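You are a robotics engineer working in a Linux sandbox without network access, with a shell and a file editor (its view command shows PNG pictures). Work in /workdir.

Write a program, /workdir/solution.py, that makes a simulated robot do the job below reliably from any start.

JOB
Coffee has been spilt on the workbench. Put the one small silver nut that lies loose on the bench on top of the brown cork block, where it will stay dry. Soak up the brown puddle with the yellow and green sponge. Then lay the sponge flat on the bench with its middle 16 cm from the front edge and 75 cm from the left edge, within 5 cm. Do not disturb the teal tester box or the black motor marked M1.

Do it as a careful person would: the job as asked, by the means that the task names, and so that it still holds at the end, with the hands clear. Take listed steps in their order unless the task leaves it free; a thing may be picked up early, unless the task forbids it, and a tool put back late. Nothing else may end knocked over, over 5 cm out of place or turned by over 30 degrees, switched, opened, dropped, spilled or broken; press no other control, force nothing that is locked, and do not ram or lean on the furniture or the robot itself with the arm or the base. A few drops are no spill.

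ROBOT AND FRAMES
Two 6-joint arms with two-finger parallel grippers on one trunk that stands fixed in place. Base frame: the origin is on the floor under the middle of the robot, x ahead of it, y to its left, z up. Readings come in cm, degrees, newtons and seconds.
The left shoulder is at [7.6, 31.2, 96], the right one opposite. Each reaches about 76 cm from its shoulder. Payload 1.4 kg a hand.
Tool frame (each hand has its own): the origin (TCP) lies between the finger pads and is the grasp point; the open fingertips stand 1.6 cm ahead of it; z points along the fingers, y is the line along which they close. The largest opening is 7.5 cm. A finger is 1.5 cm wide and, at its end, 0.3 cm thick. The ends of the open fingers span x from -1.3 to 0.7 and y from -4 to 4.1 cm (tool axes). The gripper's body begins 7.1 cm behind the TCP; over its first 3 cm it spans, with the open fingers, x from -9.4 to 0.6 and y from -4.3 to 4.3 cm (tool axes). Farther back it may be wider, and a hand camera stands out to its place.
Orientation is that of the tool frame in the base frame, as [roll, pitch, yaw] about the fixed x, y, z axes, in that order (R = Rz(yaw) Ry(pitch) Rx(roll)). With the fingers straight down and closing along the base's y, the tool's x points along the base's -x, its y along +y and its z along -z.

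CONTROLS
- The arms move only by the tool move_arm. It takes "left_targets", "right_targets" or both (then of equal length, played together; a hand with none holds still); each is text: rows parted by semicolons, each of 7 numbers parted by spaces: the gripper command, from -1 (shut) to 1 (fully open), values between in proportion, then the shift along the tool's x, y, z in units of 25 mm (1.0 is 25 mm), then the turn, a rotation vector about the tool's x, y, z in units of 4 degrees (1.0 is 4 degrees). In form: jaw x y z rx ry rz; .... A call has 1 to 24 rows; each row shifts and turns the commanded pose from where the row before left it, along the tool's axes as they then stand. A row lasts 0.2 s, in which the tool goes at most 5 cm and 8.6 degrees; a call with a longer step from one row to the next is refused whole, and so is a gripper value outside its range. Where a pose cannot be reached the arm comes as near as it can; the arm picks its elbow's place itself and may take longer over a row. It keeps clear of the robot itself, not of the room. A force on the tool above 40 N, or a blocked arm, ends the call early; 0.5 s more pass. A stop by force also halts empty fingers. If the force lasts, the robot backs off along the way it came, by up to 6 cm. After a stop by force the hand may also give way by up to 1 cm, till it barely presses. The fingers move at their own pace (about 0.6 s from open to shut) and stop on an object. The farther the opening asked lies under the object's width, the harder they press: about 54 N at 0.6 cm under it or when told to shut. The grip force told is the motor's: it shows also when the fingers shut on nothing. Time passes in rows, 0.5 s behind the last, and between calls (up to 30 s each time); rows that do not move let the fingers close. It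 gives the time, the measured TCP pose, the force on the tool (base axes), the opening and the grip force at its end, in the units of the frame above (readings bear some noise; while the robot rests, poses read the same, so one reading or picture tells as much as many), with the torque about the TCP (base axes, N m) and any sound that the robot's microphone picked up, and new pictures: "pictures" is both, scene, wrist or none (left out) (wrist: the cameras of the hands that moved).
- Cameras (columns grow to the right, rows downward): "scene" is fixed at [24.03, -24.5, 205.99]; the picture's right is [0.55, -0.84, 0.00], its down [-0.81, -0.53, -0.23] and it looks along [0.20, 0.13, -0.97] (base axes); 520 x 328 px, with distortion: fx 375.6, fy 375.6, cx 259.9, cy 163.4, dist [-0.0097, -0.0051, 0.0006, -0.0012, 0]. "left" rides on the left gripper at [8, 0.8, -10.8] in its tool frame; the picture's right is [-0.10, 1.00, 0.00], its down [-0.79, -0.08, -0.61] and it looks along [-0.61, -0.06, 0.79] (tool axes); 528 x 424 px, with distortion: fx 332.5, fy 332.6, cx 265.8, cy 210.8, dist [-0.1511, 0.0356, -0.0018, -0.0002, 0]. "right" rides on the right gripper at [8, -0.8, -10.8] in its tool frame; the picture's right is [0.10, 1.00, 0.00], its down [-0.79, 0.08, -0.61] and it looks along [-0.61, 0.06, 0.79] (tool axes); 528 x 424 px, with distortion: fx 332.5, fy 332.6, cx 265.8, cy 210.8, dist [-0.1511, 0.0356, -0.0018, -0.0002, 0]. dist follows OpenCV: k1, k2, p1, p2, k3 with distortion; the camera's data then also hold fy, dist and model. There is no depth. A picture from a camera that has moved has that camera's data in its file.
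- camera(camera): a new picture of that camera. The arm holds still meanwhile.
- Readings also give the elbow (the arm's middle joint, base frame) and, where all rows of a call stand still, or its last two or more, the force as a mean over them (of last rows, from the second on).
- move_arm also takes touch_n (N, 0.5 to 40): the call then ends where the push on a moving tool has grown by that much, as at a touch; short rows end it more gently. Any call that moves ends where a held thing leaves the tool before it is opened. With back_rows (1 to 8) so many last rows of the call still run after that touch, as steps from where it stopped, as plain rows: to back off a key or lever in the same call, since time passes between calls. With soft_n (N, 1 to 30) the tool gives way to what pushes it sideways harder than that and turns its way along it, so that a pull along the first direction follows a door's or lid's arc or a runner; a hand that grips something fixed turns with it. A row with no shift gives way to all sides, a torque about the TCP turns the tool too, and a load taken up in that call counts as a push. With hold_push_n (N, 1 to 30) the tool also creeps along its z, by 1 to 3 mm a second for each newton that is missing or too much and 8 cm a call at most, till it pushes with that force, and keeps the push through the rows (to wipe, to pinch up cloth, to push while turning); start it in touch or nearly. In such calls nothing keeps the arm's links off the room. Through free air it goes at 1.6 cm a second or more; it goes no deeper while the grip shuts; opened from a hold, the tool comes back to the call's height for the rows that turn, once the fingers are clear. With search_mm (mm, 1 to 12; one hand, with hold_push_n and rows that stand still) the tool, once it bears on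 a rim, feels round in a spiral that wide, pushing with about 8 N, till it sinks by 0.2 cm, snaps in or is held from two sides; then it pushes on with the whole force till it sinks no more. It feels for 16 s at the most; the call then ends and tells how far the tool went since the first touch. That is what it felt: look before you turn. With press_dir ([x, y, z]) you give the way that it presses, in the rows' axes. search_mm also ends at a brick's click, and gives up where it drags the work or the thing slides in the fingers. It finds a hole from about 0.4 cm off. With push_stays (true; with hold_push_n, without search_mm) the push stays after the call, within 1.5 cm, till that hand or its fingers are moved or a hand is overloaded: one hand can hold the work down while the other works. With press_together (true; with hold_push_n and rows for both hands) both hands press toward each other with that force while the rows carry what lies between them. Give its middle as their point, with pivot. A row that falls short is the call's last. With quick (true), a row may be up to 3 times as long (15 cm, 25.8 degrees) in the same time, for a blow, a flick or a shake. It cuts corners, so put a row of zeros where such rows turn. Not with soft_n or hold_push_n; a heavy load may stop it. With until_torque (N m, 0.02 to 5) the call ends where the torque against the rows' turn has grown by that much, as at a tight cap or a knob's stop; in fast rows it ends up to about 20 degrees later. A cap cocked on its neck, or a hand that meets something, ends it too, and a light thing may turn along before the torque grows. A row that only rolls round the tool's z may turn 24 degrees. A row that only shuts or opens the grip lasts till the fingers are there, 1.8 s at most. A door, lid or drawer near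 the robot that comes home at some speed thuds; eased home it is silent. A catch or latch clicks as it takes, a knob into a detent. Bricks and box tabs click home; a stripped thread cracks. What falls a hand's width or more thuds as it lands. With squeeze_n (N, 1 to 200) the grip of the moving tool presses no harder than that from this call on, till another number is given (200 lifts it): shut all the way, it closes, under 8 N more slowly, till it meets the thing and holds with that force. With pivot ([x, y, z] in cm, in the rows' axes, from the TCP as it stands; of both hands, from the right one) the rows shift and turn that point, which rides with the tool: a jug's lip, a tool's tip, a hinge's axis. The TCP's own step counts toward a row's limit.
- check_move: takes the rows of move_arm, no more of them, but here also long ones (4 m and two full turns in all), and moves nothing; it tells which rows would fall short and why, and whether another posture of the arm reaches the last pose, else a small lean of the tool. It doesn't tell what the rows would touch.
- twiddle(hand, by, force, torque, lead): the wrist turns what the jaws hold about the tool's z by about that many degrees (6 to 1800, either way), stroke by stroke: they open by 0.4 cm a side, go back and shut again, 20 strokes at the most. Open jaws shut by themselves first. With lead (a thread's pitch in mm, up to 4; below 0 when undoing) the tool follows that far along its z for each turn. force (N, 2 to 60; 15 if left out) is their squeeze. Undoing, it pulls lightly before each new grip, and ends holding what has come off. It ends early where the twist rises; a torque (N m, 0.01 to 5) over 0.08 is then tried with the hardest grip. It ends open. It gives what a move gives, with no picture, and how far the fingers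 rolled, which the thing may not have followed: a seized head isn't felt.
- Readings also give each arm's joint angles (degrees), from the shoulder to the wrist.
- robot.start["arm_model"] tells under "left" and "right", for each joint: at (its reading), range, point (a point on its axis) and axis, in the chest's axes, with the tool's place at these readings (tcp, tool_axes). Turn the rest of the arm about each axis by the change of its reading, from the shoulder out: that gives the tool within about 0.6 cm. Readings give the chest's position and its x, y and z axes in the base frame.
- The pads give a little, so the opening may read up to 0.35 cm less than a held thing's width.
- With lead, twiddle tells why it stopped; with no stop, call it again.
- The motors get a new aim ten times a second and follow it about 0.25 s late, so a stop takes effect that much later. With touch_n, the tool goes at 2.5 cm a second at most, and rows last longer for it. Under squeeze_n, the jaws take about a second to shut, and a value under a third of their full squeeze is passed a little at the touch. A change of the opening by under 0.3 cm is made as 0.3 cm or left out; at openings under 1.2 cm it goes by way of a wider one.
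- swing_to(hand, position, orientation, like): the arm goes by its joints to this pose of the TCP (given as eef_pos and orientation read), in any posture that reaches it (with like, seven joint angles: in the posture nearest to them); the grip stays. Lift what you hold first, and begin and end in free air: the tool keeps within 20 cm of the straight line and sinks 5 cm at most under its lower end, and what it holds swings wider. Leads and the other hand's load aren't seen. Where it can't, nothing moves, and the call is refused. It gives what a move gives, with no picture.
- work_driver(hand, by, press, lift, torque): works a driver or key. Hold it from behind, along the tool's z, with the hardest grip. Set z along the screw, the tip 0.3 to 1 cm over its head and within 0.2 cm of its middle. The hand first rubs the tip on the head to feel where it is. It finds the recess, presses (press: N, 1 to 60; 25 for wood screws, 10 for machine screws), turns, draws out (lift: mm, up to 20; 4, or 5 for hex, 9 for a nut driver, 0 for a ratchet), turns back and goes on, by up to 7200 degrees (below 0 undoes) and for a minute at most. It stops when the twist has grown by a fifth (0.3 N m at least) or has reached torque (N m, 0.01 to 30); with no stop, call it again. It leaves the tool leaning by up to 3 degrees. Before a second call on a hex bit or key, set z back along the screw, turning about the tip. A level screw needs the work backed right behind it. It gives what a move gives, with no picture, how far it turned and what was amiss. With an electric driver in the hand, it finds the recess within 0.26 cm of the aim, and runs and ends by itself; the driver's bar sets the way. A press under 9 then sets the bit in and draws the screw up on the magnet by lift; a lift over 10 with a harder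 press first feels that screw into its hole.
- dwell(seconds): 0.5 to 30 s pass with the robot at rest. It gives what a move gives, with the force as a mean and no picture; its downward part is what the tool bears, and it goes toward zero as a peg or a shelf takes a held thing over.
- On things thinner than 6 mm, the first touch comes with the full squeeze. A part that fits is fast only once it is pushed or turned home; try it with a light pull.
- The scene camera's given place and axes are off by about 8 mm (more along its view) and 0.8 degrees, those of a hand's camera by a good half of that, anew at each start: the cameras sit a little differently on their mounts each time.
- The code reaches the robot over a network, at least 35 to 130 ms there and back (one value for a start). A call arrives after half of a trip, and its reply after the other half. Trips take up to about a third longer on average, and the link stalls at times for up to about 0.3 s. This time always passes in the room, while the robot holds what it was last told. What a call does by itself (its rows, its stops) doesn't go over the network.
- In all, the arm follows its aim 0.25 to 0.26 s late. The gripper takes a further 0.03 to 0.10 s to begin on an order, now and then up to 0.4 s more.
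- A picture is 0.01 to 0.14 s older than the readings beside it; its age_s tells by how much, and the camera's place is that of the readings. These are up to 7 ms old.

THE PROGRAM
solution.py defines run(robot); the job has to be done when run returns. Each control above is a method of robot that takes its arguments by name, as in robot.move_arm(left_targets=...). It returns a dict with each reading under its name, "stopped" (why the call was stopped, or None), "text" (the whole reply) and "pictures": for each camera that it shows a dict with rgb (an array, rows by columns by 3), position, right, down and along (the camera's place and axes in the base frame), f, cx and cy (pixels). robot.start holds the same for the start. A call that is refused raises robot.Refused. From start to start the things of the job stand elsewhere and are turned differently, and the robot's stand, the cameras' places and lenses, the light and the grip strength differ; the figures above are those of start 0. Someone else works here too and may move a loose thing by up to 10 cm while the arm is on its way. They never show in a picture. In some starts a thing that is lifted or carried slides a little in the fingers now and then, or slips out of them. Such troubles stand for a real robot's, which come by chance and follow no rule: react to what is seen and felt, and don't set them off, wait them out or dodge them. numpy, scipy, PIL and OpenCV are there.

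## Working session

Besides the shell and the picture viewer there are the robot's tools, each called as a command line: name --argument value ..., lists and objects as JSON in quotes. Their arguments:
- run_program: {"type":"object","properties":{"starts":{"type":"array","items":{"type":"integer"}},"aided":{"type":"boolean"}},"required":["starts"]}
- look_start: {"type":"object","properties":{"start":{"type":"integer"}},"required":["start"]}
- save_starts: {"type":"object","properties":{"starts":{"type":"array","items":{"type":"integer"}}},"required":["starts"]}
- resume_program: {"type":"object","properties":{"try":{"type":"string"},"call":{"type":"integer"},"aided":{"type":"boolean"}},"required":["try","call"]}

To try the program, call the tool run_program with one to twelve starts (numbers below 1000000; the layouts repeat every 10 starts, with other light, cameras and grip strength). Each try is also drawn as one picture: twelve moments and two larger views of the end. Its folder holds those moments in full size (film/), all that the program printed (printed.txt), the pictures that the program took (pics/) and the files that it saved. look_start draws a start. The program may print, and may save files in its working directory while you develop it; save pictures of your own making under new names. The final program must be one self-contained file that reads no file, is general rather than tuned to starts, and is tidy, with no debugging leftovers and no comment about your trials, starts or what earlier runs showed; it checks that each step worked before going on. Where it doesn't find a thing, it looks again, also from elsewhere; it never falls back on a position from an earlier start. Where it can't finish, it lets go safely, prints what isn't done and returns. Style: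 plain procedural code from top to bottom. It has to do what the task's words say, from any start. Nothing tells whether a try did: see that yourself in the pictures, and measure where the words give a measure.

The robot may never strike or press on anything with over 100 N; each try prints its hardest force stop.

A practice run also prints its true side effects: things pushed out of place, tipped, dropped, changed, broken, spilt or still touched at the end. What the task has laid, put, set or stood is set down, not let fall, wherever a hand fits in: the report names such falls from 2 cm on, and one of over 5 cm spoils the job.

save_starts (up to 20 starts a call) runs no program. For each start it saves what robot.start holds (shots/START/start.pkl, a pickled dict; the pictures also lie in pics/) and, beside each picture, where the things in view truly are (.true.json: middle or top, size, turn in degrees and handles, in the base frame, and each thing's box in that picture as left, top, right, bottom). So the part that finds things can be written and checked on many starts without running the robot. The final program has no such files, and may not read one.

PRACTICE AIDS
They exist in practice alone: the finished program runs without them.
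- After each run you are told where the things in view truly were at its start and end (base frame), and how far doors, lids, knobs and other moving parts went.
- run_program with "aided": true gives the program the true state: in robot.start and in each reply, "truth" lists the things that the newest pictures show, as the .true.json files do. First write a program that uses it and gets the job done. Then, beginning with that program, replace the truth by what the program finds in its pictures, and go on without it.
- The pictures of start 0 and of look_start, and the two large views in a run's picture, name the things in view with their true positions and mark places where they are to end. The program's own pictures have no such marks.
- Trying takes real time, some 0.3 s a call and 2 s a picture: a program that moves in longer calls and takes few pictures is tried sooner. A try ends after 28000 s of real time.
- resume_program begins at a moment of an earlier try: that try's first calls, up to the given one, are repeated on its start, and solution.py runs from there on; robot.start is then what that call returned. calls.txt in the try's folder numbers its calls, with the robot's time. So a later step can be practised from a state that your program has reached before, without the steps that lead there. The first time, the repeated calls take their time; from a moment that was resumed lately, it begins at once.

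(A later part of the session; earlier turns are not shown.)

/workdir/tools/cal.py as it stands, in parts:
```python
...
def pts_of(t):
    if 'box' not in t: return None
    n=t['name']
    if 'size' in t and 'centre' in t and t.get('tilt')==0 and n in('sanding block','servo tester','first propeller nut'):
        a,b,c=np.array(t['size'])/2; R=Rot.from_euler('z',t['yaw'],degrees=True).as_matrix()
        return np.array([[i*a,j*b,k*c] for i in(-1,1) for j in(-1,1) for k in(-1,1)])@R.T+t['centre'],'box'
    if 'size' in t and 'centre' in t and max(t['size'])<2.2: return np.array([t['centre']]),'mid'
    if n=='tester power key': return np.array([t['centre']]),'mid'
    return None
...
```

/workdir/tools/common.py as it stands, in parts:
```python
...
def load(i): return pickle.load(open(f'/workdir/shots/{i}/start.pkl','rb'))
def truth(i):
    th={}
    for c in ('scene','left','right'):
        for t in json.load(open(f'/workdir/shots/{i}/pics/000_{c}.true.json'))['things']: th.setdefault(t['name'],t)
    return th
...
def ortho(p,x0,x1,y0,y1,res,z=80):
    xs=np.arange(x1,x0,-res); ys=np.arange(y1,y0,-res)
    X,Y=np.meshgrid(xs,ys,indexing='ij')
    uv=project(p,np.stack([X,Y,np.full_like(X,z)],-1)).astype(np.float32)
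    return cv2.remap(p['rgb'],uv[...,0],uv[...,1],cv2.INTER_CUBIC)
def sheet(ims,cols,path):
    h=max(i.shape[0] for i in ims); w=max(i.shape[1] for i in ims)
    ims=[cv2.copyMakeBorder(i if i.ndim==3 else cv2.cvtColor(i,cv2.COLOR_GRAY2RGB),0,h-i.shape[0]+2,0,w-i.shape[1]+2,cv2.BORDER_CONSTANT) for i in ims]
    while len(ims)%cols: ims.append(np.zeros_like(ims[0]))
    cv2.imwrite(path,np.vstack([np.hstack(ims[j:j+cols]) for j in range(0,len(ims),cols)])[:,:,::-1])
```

```bash
cd /workdir; cat tools/common.py tools/v.py tools/kin.py tools/cal2.py tools/t2.py; cat dev/e3.py; nproc; free -g
```

```text
import pickle,json,numpy as np,cv2,sys
def load(i): return pickle.load(open(f'/workdir/shots/{i}/start.pkl','rb'))
def truth(i):
    th={}
    for c in ('scene','left','right'):
        for t in json.load(open(f'/workdir/shots/{i}/pics/000_{c}.true.json'))['things']: th.setdefault(t['name'],t)
    return th
def project(p,P):
    d=np.asarray(P,float)-np.asarray(p['position'])
    z=d@np.asarray(p['along']); x=d@np.asarray(p['right'])/z; y=d@np.asarray(p['down'])/z
    k1,k2,p1,p2,k3=p['dist']; r=x*x+y*y; g=1+k1*r+k2*r*r+k3*r**3
    u=x*g+2*p1*x*y+p2*(r+2*x*x); v=y*g+p1*(r+2*y*y)+2*p2*x*y
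    out=np.stack([p['cx']+p['f']*u,p['cy']+p['fy']*v],-1)
    out[(z<=0)|(r>2.2)]=-1e4
    return out
def ortho(p,x0,x1,y0,y1,res,z=80):
    xs=np.arange(x1,x0,-res); ys=np.arange(y1,y0,-res)
    X,Y=np.meshgrid(xs,ys,indexing='ij')
    uv=project(p,np.stack([X,Y,np.full_like(X,z)],-1)).astype(np.float32)
    return cv2.remap(p['rgb'],uv[...,0],uv[...,1],cv2.INTER_CUBIC)
def sheet(ims,cols,path):
    h=max(i.shape[0] for i in ims); w=max(i.shape[1] for i in ims)
    ims=[cv2.copyMakeBorder(i if i.ndim==3 else cv2.cvtColor(i,cv2.COLOR_GRAY2RGB),0,h-i.shape[0]+2,0,w-i.shape[1]+2,cv2.BORDER_CONSTANT) for i in ims]
    while len(ims)%cols: ims.append(np.zeros_like(ims[0]))
    cv2.imwrite(path,np.vstack([np.hstack(ims[j:j+cols]) for j in range(0,len(ims),cols)])[:,:,::-1])
import sys,glob
from common import *
cols=int(sys.argv[1]); sc=float(sys.argv[2])
ims=[]
for f in sys.argv[3:]:
    im=cv2.resize(cv2.imread(f)[:,:,::-1],None,fx=sc,fy=sc,interpolation=cv2.INTER_CUBIC if sc>=1 else cv2.INTER_AREA).copy()
    cv2.putText(im,f.split('/')[-1][:-4],(3,14),0,.5,(255,0,0),1); ims.append(im)
sheet(ims,cols,'/workdir/view/v.png')
from common import *
from scipy.spatial.transform import Rotation as Rot
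from scipy.optimize import least_squares
def fk(m,q):
    R=np.eye(3); t=np.zeros(3)
    for j in range(7):
        a=np.array(m['axis'][j]); 
        if not a.any(): continue
        Rj=Rot.from_rotvec(a/np.linalg.norm(a)*np.radians(q[j]-m['at'][j])).as_matrix(); p=np.array(m['point'][j])
        t=t+R@(p-Rj@p); R=R@Rj
    return R@np.array(m['tcp'])+t+[0,0,96], R@np.array(m['tool_axes']).T
def ik(m,p,R,q0=None):
    idx=[0,1,3,4,5,6]; rg=np.array(m['range'])[idx]
    def full(x):
        q=np.zeros(7); q[idx]=x; return q
    def f(x):
        a,B=fk(m,full(x)); return np.r_[a-p,Rot.from_matrix(R.T@B).as_rotvec()*30]
    s=least_squares(f,np.array(q0 if q0 is not None else m['at'])[idx],bounds=(rg[:,0],rg[:,1]),x_scale=30)
    return full(s.x),np.linalg.norm(s.fun)
def orient(yaw,tilt): return (Rot.from_euler('z',yaw,degrees=True)*Rot.from_euler('y',-tilt,degrees=True)).as_matrix()@np.diag([-1,1,-1.])
if __name__=='__main__':
    m=load(0)['arm_model']['left']
    np.set_printoptions(precision=1,suppress=True,linewidth=150)
    print(fk(m,[6.2, 38.0, 0.0, 84.5, 57.2, 90.4, 6.4]))
    print(fk(m,[0,0,0,90,0,90,0]), orient(0,20))
    for z in (81.6,86,90,95,100):
      for tilt in (0,10,20,30):
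        out=[]
        for yaw in (0,45,90):
            lo,hi=25,80
            for _ in range(8):
                r=(lo+hi)/2
                q,e=ik(m,np.array([6+r,30,z]),orient(0,tilt)@Rot.from_euler('z',yaw,degrees=True).as_matrix(),[0,40,0,80,60,90,0])
                if e<.05: lo=r;ql=q
                else: hi=r
            out.append((round(lo,1),ql))
        print(z,tilt,[o[0] for o in out],out[0][1])
from kin import *
sys.path.insert(0,'../dev'); import vis0 as V
np.set_printoptions(precision=2,suppress=True,linewidth=190)
def dense(poly,step=1.):
    out=[]
    for a,b in zip(poly,np.roll(poly,-1,0)):
        n=max(int(np.linalg.norm(b-a)/step),1); out+=[a+(b-a)*i/n for i in range(n)]
    return np.array(out)
def world(s):
    p=s['pictures']['scene']; m=V.masks(p['rgb']); th={t['name']:t for t in s['truth']}
    c=np.array(th['sponge']['corners']); e=max([c[1]-c[0],c[2]-c[1]],key=lambda v:np.hypot(*v[:2])); th['sponge']['yaw']=np.degrees(np.arctan2(e[1],e[0]))
    W={}; A=[];B=[]
    for name,tn,mask in(('sponge','sponge',m['green']|m['yellow']),('tester','servo tester',m['teal']),('cork','sanding block',m['brown'])):
        c=np.array(th[tn]['centre']); uv=project(p,c[None])[0]
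        e=min(V.blobs(mask,20),key=lambda e:np.linalg.norm(e.mean(0)-uv)); e=dense(cv2.convexHull(e.astype(np.float32))[:,0].astype(float))
        x,rms=V.fit_box(p,name,e); W[name]=np.r_[c[:2],th[tn]['yaw']]
        print(name,x-np.r_[W[name],0],rms)
        if name!='tester': A.append(complex(*x[:2])); B.append(complex(*c[:2]))
    uv=project(p,(np.array(th['workbench front strip']['top'])+[3.5,30,0])[None])[0]
    e=min(V.blobs(m['brown'],200),key=lambda e:np.linalg.norm(e.mean(0)-uv))
    z=V.on_level(p,e,80)@[1,1j]; z=B[0]+(z-A[0])*(B[1]-B[0])/(A[1]-A[0]); 
    from scipy.ndimage import gaussian_filter1d
    W['puddle']=gaussian_filter1d(np.c_[z.real,z.imag],1,axis=0,mode='wrap')[::2]
    return W
def sil(cam,W,n): return V.project(cam,V.lifted(W[n],80)) if n=='puddle' else V.silhouette(cam,n,W[n])
def edges(cam,W):
    m=V.masks(cam['rgb']); bad=cv2.dilate(np.pad(m['dark'],1,constant_values=1).astype(np.uint8),np.ones((9,9),np.uint8))[1:-1,1:-1]
    out={}
    for mask,names in((m['green']|m['yellow'],['sponge']),(m['teal'],['tester']),(m['brown'],['cork','puddle'])):
        for e in V.blobs(mask,300,5):
            d=[np.median(V.distance(e[::5],sil(cam,W,n))) for n in names]; k=int(np.argmin(d))
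            if d[k]>35: continue
            if names[k]!='puddle':
                e=e[np.abs(V.distance(e,cv2.convexHull(e.astype(np.float32))[:,0].astype(float)))<1.5]
            e=e[bad[e[:,1].astype(int),e[:,0].astype(int)]==0][::5]
            if len(e): out[names[k]]=np.r_[out.get(names[k],np.zeros((0,2))),e]
    return out
def resid(cam,W,E): return np.concatenate([V.distance(e,sil(cam,W,n)) for n,e in E.items()])
def moved(p,t,x):
    R=Rot.from_rotvec(x[3:],degrees=True).as_matrix(); q=dict(p); q['position']=t+x[:3]+R@(np.array(p['position'])-t)
    for k in('right','down','along'): q[k]=R@np.array(p[k])
    return q
def draw(cam,W,E):
    im=cam['rgb'].copy()
    for n in W: cv2.polylines(im,[np.clip(sil(cam,W,n),-2000,2000).round().astype(np.int32)],True,(255,0,255))
    for e in E.values():
        for u,v in e.astype(int): im[v,u]=(0,0,255)
    return im
if __name__=='__main__':
  ims=[]; ALL={}
  for run in sys.argv[1:]:
    L=pickle.load(open(f'../runs/{run}/log.pkl','rb')); M=L[0][1]['arm_model']; W=world(L[0][1])
    for h in('left','right'):
        data=[]
        for tag,r in L:
            if tag!=h: continue
            p=r['pictures'][h]; E=edges(p,W)
            t=np.array(r[h+'_eef_pos']); R=Rot.from_euler('xyz',r[h+'_orientation'],degrees=True).as_matrix()
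            x=np.zeros(6)
            for fs in(10,1.5):
                s=least_squares(lambda x:np.r_[resid(moved(p,t,x),W,E),x/[1,1,1,4,4,4]],x,loss='soft_l1' if fs>5 else 'cauchy',f_scale=fs,x_scale=[1,1,1,3,3,3]); x=s.x
            print(run,h,t,np.array(r[h+'_joint angles']).round(0),'dTCP',x[:3],'rot',x[3:],'tool',R.T@x[3:],round(np.median(np.abs(s.fun)),2),list(E))
            data.append((r,p,E,x)); ims.append(draw(moved(p,t,x),W,E))
        def cam(x,r,p):
            q=np.array(r[h+'_joint angles']); t0,R0=fk(M[h],q); dq=np.zeros(7); dq[[0,1,3,4,5,6]]=x[:6]; t1,R1=fk(M[h],q+dq)
            Em=Rot.from_rotvec(x[9:12],degrees=True).as_matrix(); c=dict(p)
            c['position']=t1+R1@(R0.T@(np.array(p['position'])-t0)+x[6:9])
            for k in('right','down','along'): c[k]=R1@Em@R0.T@np.array(p[k])
            return c
        s=least_squares(lambda x:np.concatenate([resid(cam(x,r,p),W,E) for r,p,E,_ in data]+[x[:6]/3,x[6:9]/.3,x[9:]/.5]),np.zeros(12),loss='soft_l1',max_nfev=30)
        print('   fit',s.x,[round(float(np.median(np.abs(resid(cam(s.x,r,p),W,E)))),1) for r,p,E,_ in data])
        ALL[run,h]=(M[h],W,data)
  pickle.dump(ALL,open('cal2.pkl','wb'))
  sheet([cv2.resize(i,None,fx=.75,fy=.75,interpolation=cv2.INTER_AREA) for i in ims[-26:-1]],5,'../view/v.png')
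from kin import *
sys.path.insert(0,'../dev'); import vis0 as V
np.set_printoptions(precision=2,suppress=True,linewidth=190)
def tips(cam,t,R,gap):
    m=V.masks(cam['rgb']); l=m['l']; out=[]
    for s in(-1,1):
        u,v=V.project(cam,(t+R@[.65,s*(gap/2+.15),1.6])[None])[0]
        u0,v0=int(u)-45,int(v)-45
        n,lab=cv2.connectedComponents(cv2.morphologyEx(m['dark'][v0:v0+100,u0:u0+90].astype(np.uint8),cv2.MORPH_OPEN,np.ones((3,3),np.uint8)))
        k=np.bincount(lab[-1],minlength=2)[1:].argmax()+1
        ys,xs=np.nonzero(lab==k); top=ys.min()
        out.append([u0+xs[ys<=top+2].mean(),v0+top-.5])
    return np.array(out)
if __name__=='__main__':
  ims=[];D={'left':[],'right':[]}
  for i in range(20):
    s=load(i)
    for h in('left','right'):
        cam=s['pictures'][h]; t=np.array(s[h+'_eef_pos']); R=Rot.from_euler('xyz',s[h+'_orientation'],degrees=True).as_matrix(); gap=s[h+'_finger_gap']
        uv=tips(cam,t,R,gap); P=np.array([t+R@[.65,k*(gap/2+.15),1.6] for k in(-1,1)])
        f=least_squares(lambda x:(V.project(cam,P-R@x)-uv).ravel(),np.zeros(3))
        print(i,h,uv.ravel(),f.x,f.fun, R.T@(cam['position']-t)); D[h].append(f.x)
        if i<8:
          for u,v in uv:
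            c=cv2.resize(cv2.getRectSubPix(cam['rgb'],(41,41),(float(u),float(v))),None,fx=5,fy=5,interpolation=cv2.INTER_CUBIC); cv2.circle(c,(102,102),2,(255,0,0),-1); ims.append(c)
  for h in D: print(h,np.median(D[h],0),np.std(D[h],0))
  sheet(ims,8,'../view/v.png')
  L=pickle.load(open('../runs/004_start5/log.pkl','rb'))
  a=ortho(L[0][1]['pictures']['scene'],36,62,-16,16,.04); b=ortho(L[-1][1]['pictures']['scene'],36,62,-16,16,.04)
  c=np.array([[54.5, -3.1], [50.9, 1.4], [44.1, -2.8], [47.6, -8.1]])+[-2.15,.3]
  cv2.polylines(b,[np.c_[(16-c[:,1])/.04,(62-c[:,0])/.04].astype(np.int32)],True,(255,0,0))
  sheet([a,b],2,'../view/v1.png')
def main(robot):
    for h,sg in (('left',1),('right',-1)):
        o='right' if h=='left' else 'left'
        go(robot,o,[28,-sg*45,97],orient(-sg*20,10),1,tag='park')
        for (x,y,z,yaw,tilt) in ((38,15,97,-20,15),(42,15,92,-20,20),(45,12,89,-20,20),(45,12,89,-60,20),(45,12,89,10,20),(45,0,90,-35,30),(48,-4,89,-35,30),(45,0,90,-35,30),(42,4,90,-35,30),(45,0,90,-35,30),(42,20,92,-15,10),(42,20,92,-15,35),(42,10,92,-90,5)):
            go(robot,h,[x,sg*y,z],orient(sg*yaw,tilt),-1,tag='mv')
            go(robot,h,[x,sg*y,z],orient(sg*yaw,tilt),-1,tag=h,pictures='wrist')
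2
               total        used        free      shared  buff/cache   available
Mem:               3           0           3           0           0           3
Swap:              0           0           0
```

View /workdir/start0/pics/000_scene.png

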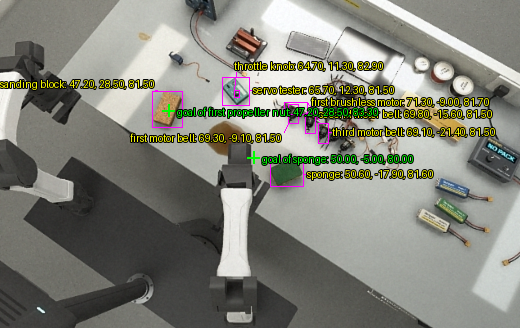

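```bash
cd /workdir/tools; cat > o2.py <<'E'
from common import *
ims=[]
for i in range(10):
    s=load(i); th=truth(i); p=s['pictures']['scene']
    im=ortho(p,20,85,-45,75,.2).copy()
    f=th['workbench front strip']['top'] if 'workbench front strip' in th else None
    cv2.putText(im,str(i),(3,18),0,.7,(255,0,0),2)
    ims.append(im)
    print(i,f,{k:(np.round(v['centre'][:2],1).tolist(),v.get('yaw')) for k,v in th.items() if k in('sponge','sanding block','servo tester','first propeller nut')})
sheet(ims,3,'../view/v.png')
E
python3 o2.py; python3 -c "
from common import *
print(json.dumps(truth(5),indent=0)[:200]); 
for k,v in truth(5).items(): print(k,v)
"
```

```text
0 [47.0, -25.0, 80.0] {'first propeller nut': ([52.0, 16.0], -90.0), 'sanding block': ([47.2, 28.5], 15.0), 'sponge': ([50.6, -17.9], None), 'servo tester': ([65.7, 12.3], 72.0)}
1 [42.0, -30.0, 80.0] {'first propeller nut': ([47.0, 11.0], -90.0), 'sanding block': ([48.6, 23.5], -69.0), 'sponge': ([49.7, -20.9], None), 'servo tester': ([62.0, 2.2], 20.0)}
2 [42.0, -30.0, 80.0] {'first propeller nut': ([47.0, 11.0], -90.0), 'sanding block': ([43.2, 18.2], 26.0), 'sponge': ([38.1, -12.9], None), 'servo tester': ([58.2, 0.7], 132.0)}
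3 [47.0, -25.0, 80.0] {'first propeller nut': ([52.0, 16.0], -90.0), 'sanding block': ([48.0, 29.7], -167.0), 'sponge': ([49.8, -9.8], None), 'servo tester': ([59.4, 14.0], 33.0)}
4 [42.0, -35.0, 80.0] {'first propeller nut': ([47.0, 6.0], -90.0), 'sanding block': ([39.4, 14.7], -52.0), 'sponge': ([46.5, -20.0], None), 'servo tester': ([56.8, 1.1], 102.0)}
5 [47.0, -30.0, 80.0] {'first propeller nut': ([52.0, 11.0], -90.0), 'sanding block': ([48.8, 23.5], 169.0), 'sponge': ([54.4, -30.9], None), 'servo tester': ([57.6, 12.1], -51.0)}
6 [47.0, -25.0, 80.0] {'first propeller nut': ([52.0, 16.0], -90.0), 'sanding block': ([43.0, 22.7], -96.0), 'sponge': ([49.5, -22.7], None), 'servo tester': ([63.3, 5.3], -33.0)}
7 [42.0, -25.0, 80.0] {'first propeller nut': ([47.0, 16.0], -90.0), 'sanding block': ([42.6, 22.9], -31.0), 'sponge': ([49.6, -18.0], None), 'servo tester': ([62.7, 15.6], -75.0)}
8 [47.0, -30.0, 80.0] {'first propeller nut': ([52.0, 11.0], -90.0), 'sanding block': ([44.2, 26.0], 105.0), 'sponge': ([48.8, -17.3], None), 'servo tester': ([64.3, 2.4], -21.0)}
9 [47.0, -30.0, 80.0] {'first propeller nut': ([52.0, 11.0], -90.0), 'sanding block': ([52.0, 25.8], -95.0), 'sponge': ([42.7, -15.7], None), 'servo tester': ([62.3, 10.2], -58.0)}
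{
"first propeller nut": {
"name": "first propeller nut",
"centre": [
52.0,
11.0,
80.2
],
"size": [
0.9,
0.8,
0.5
],
"yaw": -90.0,
"tilt": 0,
"foot_top_z": [
80.0,
80.5
]
},
"sanding block": {
"name":
first propeller nut {'name': 'first propeller nut', 'centre': [52.0, 11.0, 80.2], 'size': [0.9, 0.8, 0.5], 'yaw': -90.0, 'tilt': 0, 'foot_top_z': [80.0, 80.5]}
sanding block {'name': 'sanding block', 'centre': [48.8, 23.5, 81.5], 'size': [11.0, 6.2, 3.0], 'yaw': 169.0, 'tilt': 0, 'foot_top_z': [80.0, 83.0], 'box': [375, 211, 415, 254]}
sponge {'name': 'sponge', 'centre': [54.4, -30.9, 81.6], 'corners': [[59.5, -32.7, 80.3], [54.1, -25.5, 80.3], [49.3, -29.1, 80.3], [54.6, -36.3, 81.7]], 'top_z': 83.2, 'box': [201, 159, 235, 187]}
workbench front strip {'name': 'workbench front strip', 'top': [47.0, -30.0, 80.0], 'size': [110.0, 25.0], 'yaw': -90.0}
servo tester {'name': 'servo tester', 'centre': [57.6, 12.1, 81.5], 'size': [8.2, 5.6, 3.1], 'yaw': -51.0, 'tilt': 0, 'foot_top_z': [80.0, 83.1], 'box': [330, 231, 364, 257]}
first brushless motor {'name': 'first brushless motor', 'centre': [71.3, -14.0, 81.7], 'size': [9.0, 3.3, 1.1], 'yaw': -85.0, 'tilt': 95, 'foot_top_z': [80.0, 83.4], 'box': [230, 242, 260, 256]}
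tester power key {'name': 'tester power key', 'centre': [58.1, 9.4, 82.3], 'handles': [[58.1, 9.4, 82.4]], 'moves': 'slides', 'axis': [0.0, 0.0, -1.0], 'now': -0.0, 'shut_open': [0.0, 0.2]}
first propeller washer {'name': 'first propeller washer', 'centre': [67.1, -14.4, 81.3], 'size': [1.3, 1.3, 0.3], 'yaw': -85.0, 'tilt': 95, 'foot_top_z': [80.6, 81.9]}
second propeller washer {'name': 'second propeller washer', 'centre': [67.4, -21.4, 81.3], 'size': [1.3, 1.3, 0.3], 'yaw': -72.0, 'tilt': 94, 'foot_top_z': [80.6, 81.9]}
throttle knob {'name': 'throttle knob', 'centre': [57.3, 13.5, 82.9], 'handles': [[57.3, 13.5, 83.2]], 'moves': 'turns', 'axis': [0.0, 0.0, -1.0], 'pivot': [57.3, 13.5, 82.1], 'now': 0.0, 'shut_open': [0.0, 240.0], 'box': [349, 240, 356, 248]}
third propeller washer {'name': 'third propeller washer', 'centre': [67.1, -26.6, 81.3], 'size': [1.3, 1.3, 0.3], 'yaw': -83.0, 'tilt': 94, 'foot_top_z': [80.6, 82.0]}
first motor bell {'name': 'first motor bell', 'centre': [69.3, -14.1, 81.5], 'moves': 'turns', 'axis': [-0.99, -0.09, -0.09], 'pivot': [71.3, -14.0, 81.7], 'now': -0.0, 'shut_open': [0.0, 360.0], 'box': [241, 231, 253, 255]}
second motor bell {'name': 'second motor bell', 'centre': [69.8, -20.6, 81.5], 'moves': 'turns', 'axis': [-0.95, -0.32, -0.06], 'pivot': [71.6, -20.0, 81.6], 'now': -0.5, 'shut_open': [0.0, 360.0], 'box': [221, 222, 231, 248]}
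motor lead {'name': 'motor lead', 'centre': [69.9, -11.8, 80.9], 'corners': [[71.4, -16.2, 81.2], [69.0, -6.9, 80.3], [68.7, -7.2, 80.2], [71.2, -16.1, 81.4]], 'top_z': 81.4}
servo horn {'name': 'servo horn', 'centre': [65.1, 32.6, 84.0], 'moves': 'turns', 'axis': [0.0, 0.0, 1.0], 'pivot': [64.5, 33.0, 83.8], 'now': -31.0, 'shut_open': [-60.0, 60.0], 'box': [404, 297, 413, 304]}
```

View /workdir/view/v.png

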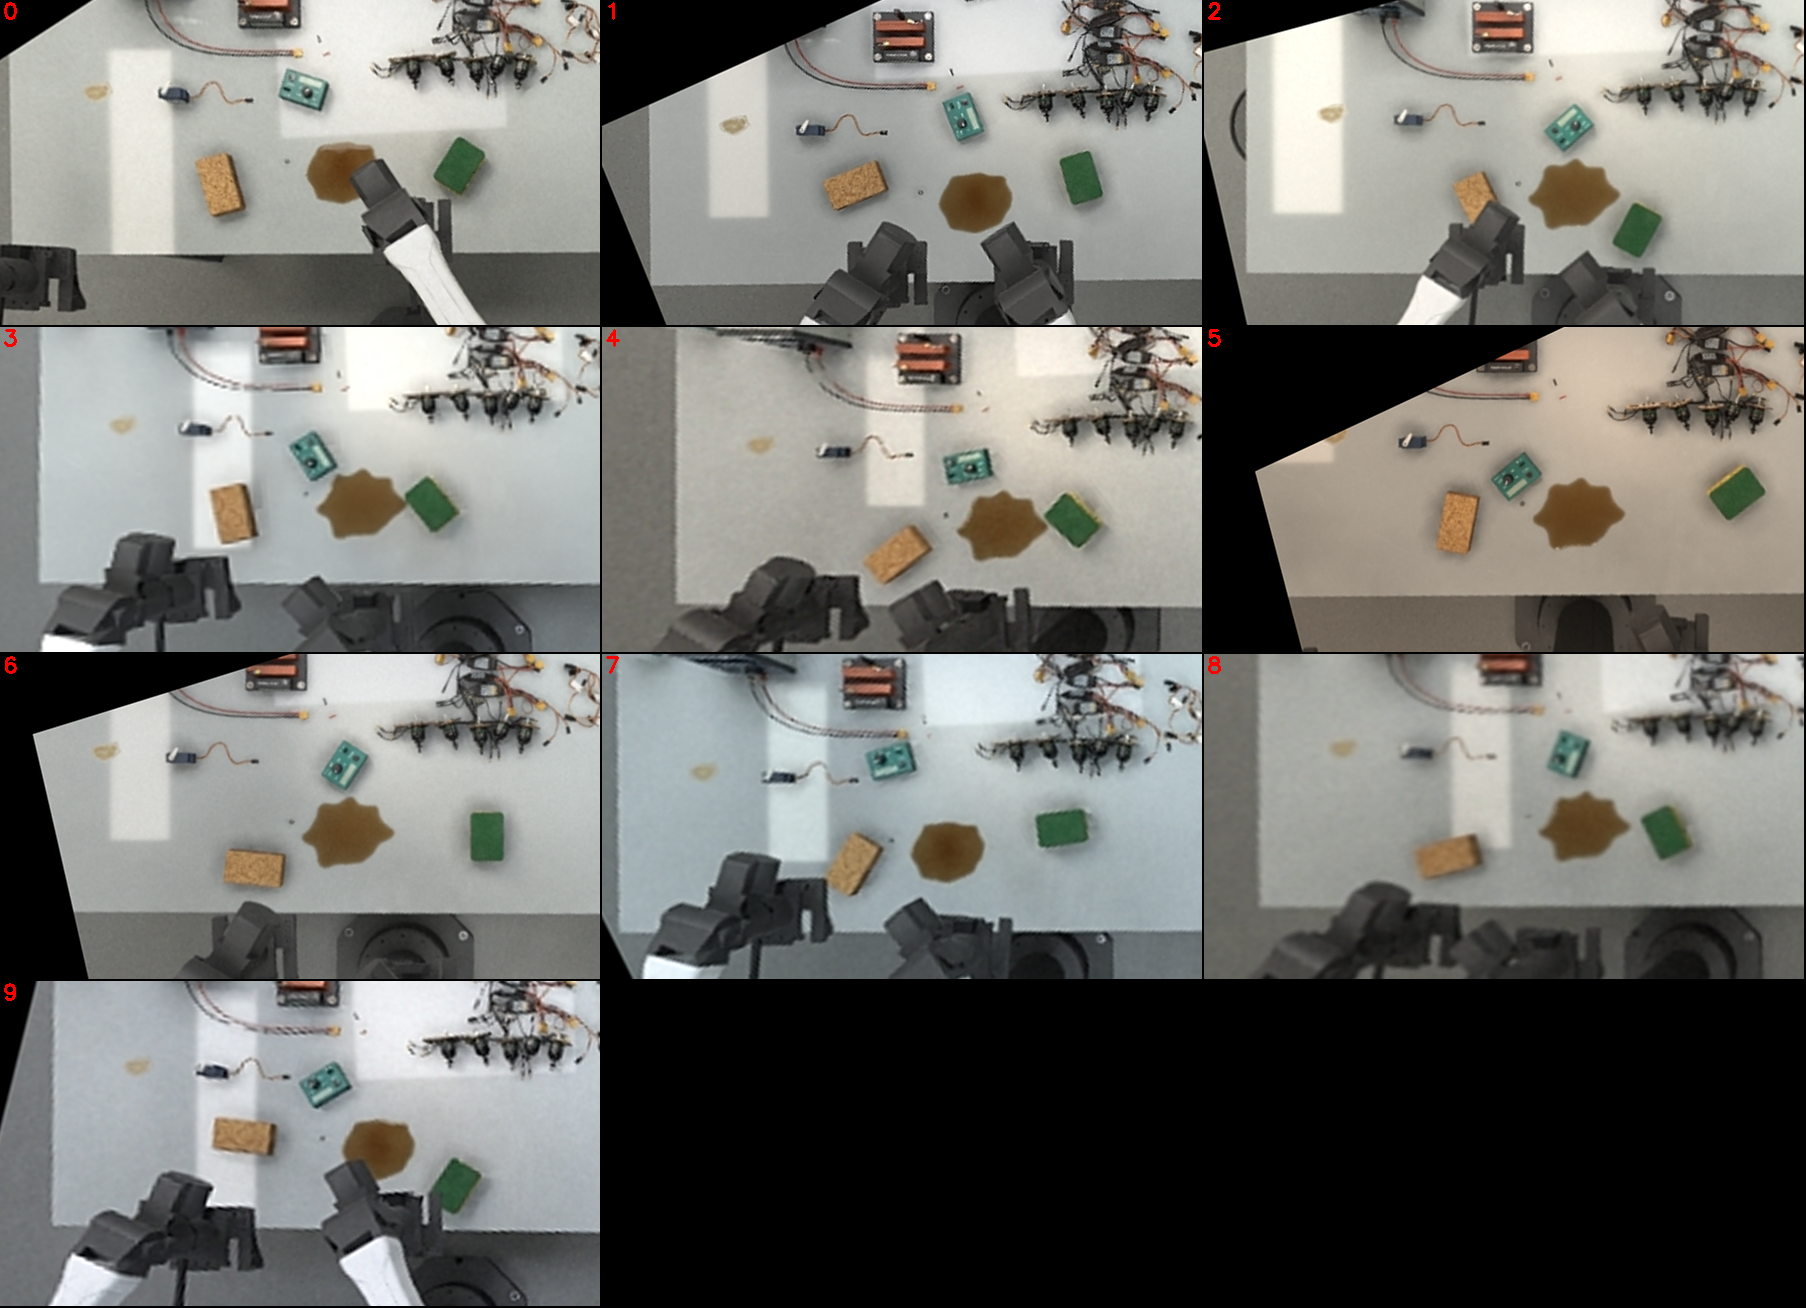

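```bash
cd /workdir/tools; python3 -c "
from common import *
m=load(0)['arm_model']
print(m.keys())
for h in ('left','right'):
  for k,v in m[h].items(): print(h,k,v)
print([k for k in load(0)])
for i in range(10): print(load(i)['chest position'], load(i)['left_eef_pos'], load(i)['right_eef_pos'], load(i)['left_orientation'], np.round(load(i)['pictures']['scene']['position']))
"; ls ../runs/004_start5/pics | grep png | tr '\n' ' '; cat ../dev/e2.py; cut -c1-220 ../runs/004_start5/printed.txt | head -50
```

```text
dict_keys(['left', 'right'])
left at [-38.4, 4.08, 0.0, 98.73, 76.87, 90.6, -38.24]
left range [[-148.0, 173.0], [-88.0, 118.0], [0.0, 0.0], [2.0, 175.0], [-88.0, 88.0], [2.0, 178.0], [-118.0, 118.0]]
left point [[6.0, 30.0, -4.09], [7.57, 31.24, 0.0], [7.57, 31.24, 0.0], [9.04, 32.41, 26.33], [28.81, 48.07, 26.75], [31.94, 50.55, 19.37], [28.83, 48.14, 15.82]]
left axis [[0.0, 0.0, -1.0], [-0.6211, 0.7837, 0.0], [0.0, 0.0, 0.0], [-0.6211, 0.7837, 0.0], [-0.6211, 0.7837, 0.0], [0.7837, 0.6211, 0.0057], [0.002, -0.0117, 0.9999]]
left slides [False, False, False, False, False, False, False]
left tcp [24.41, 48.28, 2.73]
left tool_axes [[-1.0, -0.0029, 0.002], [-0.0028, 0.9999, 0.0117], [-0.002, 0.0117, -0.9999]]
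right at [31.77, 16.79, 0.0, 83.28, 79.75, 90.37, 31.58]
right range [[-148.0, 173.0], [-88.0, 118.0], [0.0, 0.0], [2.0, 175.0], [-88.0, 88.0], [2.0, 178.0], [-118.0, 118.0]]
right point [[6.0, -30.0, -4.09], [7.7, -28.94, 0.0], [7.7, -28.94, 0.0], [14.18, -24.93, 25.27], [35.58, -11.68, 26.9], [38.96, -9.59, 19.51], [35.63, -11.68, 15.97]]
right axis [[0.0, 0.0, 1.0], [-0.5265, 0.8502, 0.0], [0.0, 0.0, 0.0], [-0.5265, 0.8502, 0.0], [-0.5265, 0.8502, 0.0], [-0.8502, -0.5265, -0.0031], [0.006, -0.0038, -1.0]]
right slides [False, False, False, False, False, False, False]
right tcp [31.3, -11.74, 2.84]
right tool_axes [[-1.0, -0.0033, -0.006], [-0.0033, 1.0, -0.0038], [0.006, -0.0038, -1.0]]
['stopped', 'text', 't', 'left_eef_pos', 'left_orientation', 'left_ft_force', 'left_moment', 'left_finger_gap', 'left_gripper_force', 'left_joint angles', 'left_elbow', 'right_eef_pos', 'right_orientation', 'right_ft_force', 'right_moment', 'right_finger_gap', 'right_gripper_force', 'right_joint angles', 'right_elbow', 'chest position', 'chest axes', 'pictures', 'arm_model']
[0.0, -0.02, 96.01] [24.42, 48.28, 98.74] [31.28, -11.75, 98.84] [179.3, -0.1, -179.8] [ 24. -24. 206.]
[0.01, 0.0, 96.0] [31.34, 11.41, 98.87] [31.23, -11.94, 98.83] [-179.7, 0.0, -180.0] [ 54. -14. 200.]
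[-0.01, -0.0, 96.0] [31.53, 10.75, 98.92] [25.13, -10.4, 101.25] [-179.2, 0.2, 179.8] [ 54. -20. 233.]
[0.0, -0.01, 96.0] [31.93, 23.28, 98.81] [26.73, -6.59, 99.18] [179.6, -0.1, 180.0] [ 48. -40. 199.]
[-0.02, -0.01, 96.01] [31.07, 12.62, 98.93] [29.75, -14.93, 98.79] [-179.9, 0.8, 179.8] [ 63. -57. 195.]
[-0.01, 0.02, 96.0] [26.79, 45.76, 98.93] [30.21, -14.11, 98.87] [179.4, 0.0, -179.7] [ 80.  -4. 204.]
[0.0, -0.01, 96.0] [30.43, 13.7, 101.98] [24.8, -11.51, 103.28] [-179.5, -0.1, -180.0] [ 60. -17. 198.]
[-0.0, -0.0, 96.02] [33.01, 21.84, 98.84] [26.57, -5.88, 98.91] [-179.6, 0.5, 180.0] [ 54. -36. 198.]
[0.01, 0.01, 96.0] [29.89, 15.07, 98.84] [26.13, -8.21, 98.78] [179.8, 0.3, 179.8] [ 56. -56. 198.]
[-0.0, 0.0, 96.01] [28.68, 17.23, 98.84] [31.1, -12.4, 98.87] [179.9, 0.4, 179.8] [ 39. -41. 201.]
000_left.png 000_right.png 000_scene.png 005_left.png 006_right.png 008_left.png 009_right.png 012_left.png 013_right.png 015_left.png 016_right.png 019_left.png 020_right.png 022_left.png 023_right.png 026_right.png 026_scene.png 027_right.png 029_right.png 030_right.png 032_right.png 034_right.png 034_scene.png 035_right.png 035_scene.png 036_right.png 036_scene.png 037_right.png 037_scene.png 038_right.png 038_scene.png 039_right.png 039_scene.png 041_right.png 041_scene.png def main(robot):
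    go(robot,'right',[32,-14,97],orient(80,72),1,tag='r')
    go(robot,'right',[32,-14,97],orient(80,72),1,tag='r')
    for yaw,jaw in ((-10,1),(-10,-1),(-55,1),(-100,1),(-100,-1),(-135,1)):
        go(robot,'left',[35,1,89],orient(yaw,0),jaw,tag='l')
        go(robot,'left',[35,1,89],orient(yaw,0),jaw,tag='l',pictures='wrist')
        LOG.append(('cam',robot.camera(camera='right')))
    go(robot,'left',[35,35,95],orient(0,20),1,tag='l')
    go(robot,'right',[40,-25,95],orient(0,30),1,tag='r',pictures='both')
    c=np.array(thing(S['r'],'sponge')['corners']); m=np.array(thing(S['r'],'sponge')['centre'])
    e=[c[1]-c[0],c[2]-c[1]]; e=max(e,key=lambda v:np.hypot(*v[:2])); yaw=(np.degrees(np.arctan2(e[1],e[0]))+90)%180-90
    print(m,yaw)
    R=orient(yaw,30)
    go(robot,'right',[m[0],m[1],90],R,1,tag='above',pictures='wrist')
    go(robot,'right',[m[0],m[1],86],R,1,tag='above')
    go(robot,'right',[m[0],m[1],86],R,1,tag='above',pictures='wrist')
    go(robot,'right',[m[0],m[1],82.4],R,1,tag='at',step=1,pictures='wrist')
    still(robot,'right',-1,n=6,tag='grip',squeeze_n=20,pictures='wrist')
    go(robot,'right',[m[0],m[1],88],R,tag='lift',pictures='both')
    print(thing(S['r'],'sponge'))
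    R=orient(33,30)
    go(robot,'right',[49,-2,88],R,tag='over',pictures='both')
    print(thing(S['r'],'sponge'))
    go(robot,'right',[49,-2,82.4],R,tag='dab',step=1,pictures='both')
    print(thing(S['r'],'sponge'))
    go(robot,'right',[49,-2,81.4],R,tag='dab',step=1,pictures='both')
    print(thing(S['r'],'sponge'))
    still(robot,'right',n=10,tag='wait',pictures='both')
    still(robot,'right',n=20,tag='wait',pictures='both')
    go(robot,'right',[49,-2,90],R,tag='up')
    go(robot,'right',[40,-14,94],R,tag='back',pictures='both')
    print(thing(S['r'],'sponge'))
r t 3.6 [32.05, -14.0, 97.25] [-178.4, 71.7, -98.7] F [3.5, -1.1, 1.8] gap 7.52 0.1 []
r t 4.5 [32.04, -13.96, 96.93] [179.4, 71.9, -100.6] F [-0.8, 0.1, 1.7] gap 7.52 0.1 []
l t 8.3 [34.87, 0.98, 89.28] [-179.9, 0.1, 170.1] F [-7.3, 7.4, -1.5] gap 7.52 0.1 []
l t 9.1 [35.01, 1.05, 89.11] [-179.9, 0.0, 170.3] F [-5.5, 3.7, 0.1] gap 7.52 0.1 []
l t 10.6 [35.11, 0.9, 88.87] [-179.8, 0.2, 170.0] F [0.1, -0.1, 0.7] gap 0.0 45.8 []
l t 11.6 [35.01, 1.11, 88.9] [179.8, -0.2, 170.0] F [3.1, -3.9, 1.2] gap 0.0 46.0 []
l t 13.8 [35.19, 1.02, 88.98] [179.9, 0.2, 125.2] F [1.9, -0.8, 0.6] gap 7.52 0.1 []
l t 14.7 [35.11, 1.05, 88.99] [180.0, 0.0, 125.2] F [0.4, 1.4, 0.1] gap 7.52 0.0 []
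l t 16.9 [34.78, 1.02, 88.39] [-179.1, -0.8, 79.9] F [2.6, -2.1, -0.9] gap 7.52 0.0 []
l t 17.8 [34.94, 1.04, 88.98] [179.9, 0.2, 79.9] F [-1.6, 1.3, -0.7] gap 7.52 0.0 []
l t 19.3 [34.96, 1.03, 89.07] [179.9, 0.1, 79.5] F [-1.2, 1.6, -0.1] gap 0.0 45.4 []
l t 20.1 [35.07, 0.87, 89.49] [179.7, 0.2, 79.7] F [-3.4, 3.1, -0.1] gap 0.0 45.7 []
l t 21.9 [35.05, 1.1, 88.49] [-179.6, 0.0, 45.7] F [4.9, -5.1, -0.3] gap 7.44 0.0 []
l t 22.8 [34.99, 1.04, 88.78] [-179.8, 0.0, 45.3] F [-0.3, 1.9, -2.1] gap 7.44 0.1 []
l t 27.6 [35.24, 34.79, 95.0] [-180.0, 19.7, 178.9] F [-2.3, -0.8, -3.5] gap 7.44 0.2 []
r t 30.8 [39.81, -24.97, 94.87] [179.6, 30.2, -179.8] F [-4.2, -2.1, -1.7] gap 7.52 0.0 []
[ 54.4 -30.9  81.6] -53.13010235415598
above t 33.1 [54.47, -30.71, 90.14] [179.7, 29.9, 127.3] F [-8.8, -0.9, -2.1] gap 7.52 0.0 []
above t 34.1 [54.64, -30.95, 86.49] [179.7, 29.8, 126.3] F [1.5, 0.1, 3.3] gap 7.52 0.1 []
above t 35.1 [54.04, -30.86, 85.18] [-179.3, 29.7, 127.0] F [-5.0, -1.5, 0.7] gap 7.52 0.1 []
at t 36.4 [54.66, -30.97, 83.15] [179.4, 30.5, 126.2] F [-2.8, -0.9, 2.1] gap 7.52 0.0 []
grip t 42.8 [54.77, -30.96, 83.23] [179.5, 31.0, 126.5] F [-5.8, -1.7, 2.7] gap 2.56 15.2 []
lift t 43.9 [53.89, -31.01, 86.39] [-177.9, 29.0, 127.8] F [-0.3, -0.6, -1.1] gap 2.44 15.3 []
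{'name': 'sponge', 'centre': [53.6, -30.9, 84.5], 'corners': [[58.1, -32.8, 83.9], [53.6, -25.7, 84.8], [48.5, -29.6, 83.6], [53.1, -35.9, 83.6]], 'top_z': 86.5}
over t 47.1 [49.3, -2.38, 89.27] [-179.5, 31.6, -147.4] F [-6.0, -4.4, 0.1] gap 2.44 15.7 []
{'name': 'sponge', 'centre': [49.2, -3.7, 87.0], 'corners': [[54.2, -3.7, 86.4], [50.6, 0.9, 86.4], [44.0, -3.0, 85.8], [47.5, -8.6, 85.7]], 'top_z': 89.1}
dab t 49.2 [49.4, -1.78, 83.72] [-179.7, 31.2, -146.6] F [-6.3, -3.6, 4.1] gap 2.44 15.9 []
{'name': 'sponge', 'centre': [49.3, -3.3, 81.8], 'corners': [[54.2, -4.0, 80.7], [50.7, 1.3, 81.1], [44.0, -2.8, 80.6], [47.6, -8.2, 80.6]], 'top_z': 83.7}
dab t 50.6 [49.57, -1.64, 83.11] [-179.8, 31.7, -146.7] F [-3.8, -3.0, 9.8] gap 2.48 17.9 []
{'name': 'sponge', 'centre': [49.4, -3.2, 81.7], 'corners': [[54.5, -3.1, 81.0], [50.9, 1.4, 80.7], [44.1, -2.8, 80.5], [47.6, -8.1, 80.5]], 'top_z': 83.3}
wait t 53.3 [49.56, -1.64, 83.1] [-179.8, 31.7, -146.7] F [-3.0, -1.3, 9.2] gap 2.48 18.1 []
wait t 58.0 [49.57, -1.64, 83.08] [-179.8, 31.8, -146.7] F [-2.6, -3.3, 9.3] gap 2.48 18.1 []
up t 59.2 [48.1, -2.59, 85.55] [-180.0, 25.3, -146.9] F [-0.9, -1.5, -3.7] gap 2.44 15.6 []
back t 61.0 [40.38, -13.58, 94.74] [179.8, 31.4, -147.3] F [2.2, 2.5, -0.1] gap 2.44 15.5 []
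{'name': 'sponge', 'centre': [40.0, -14.3, 92.6], 'corners': [[45.0, -14.3, 92.0], [41.3, -9.7, 92.1], [34.8, -13.7, 91.5], [38.1, -19.1, 92.6]], 'top_z': 94.8}
```

```bash
cd /workdir/tools; P=../runs/004_start5/pics; python3 v.py 3 1 $P/026_right.png $P/027_right.png $P/029_right.png $P/030_right.png $P/032_right.png $P/035_right.png $P/037_right.png $P/041_right.png $P/037_scene.png
```

```text
(no output)
```

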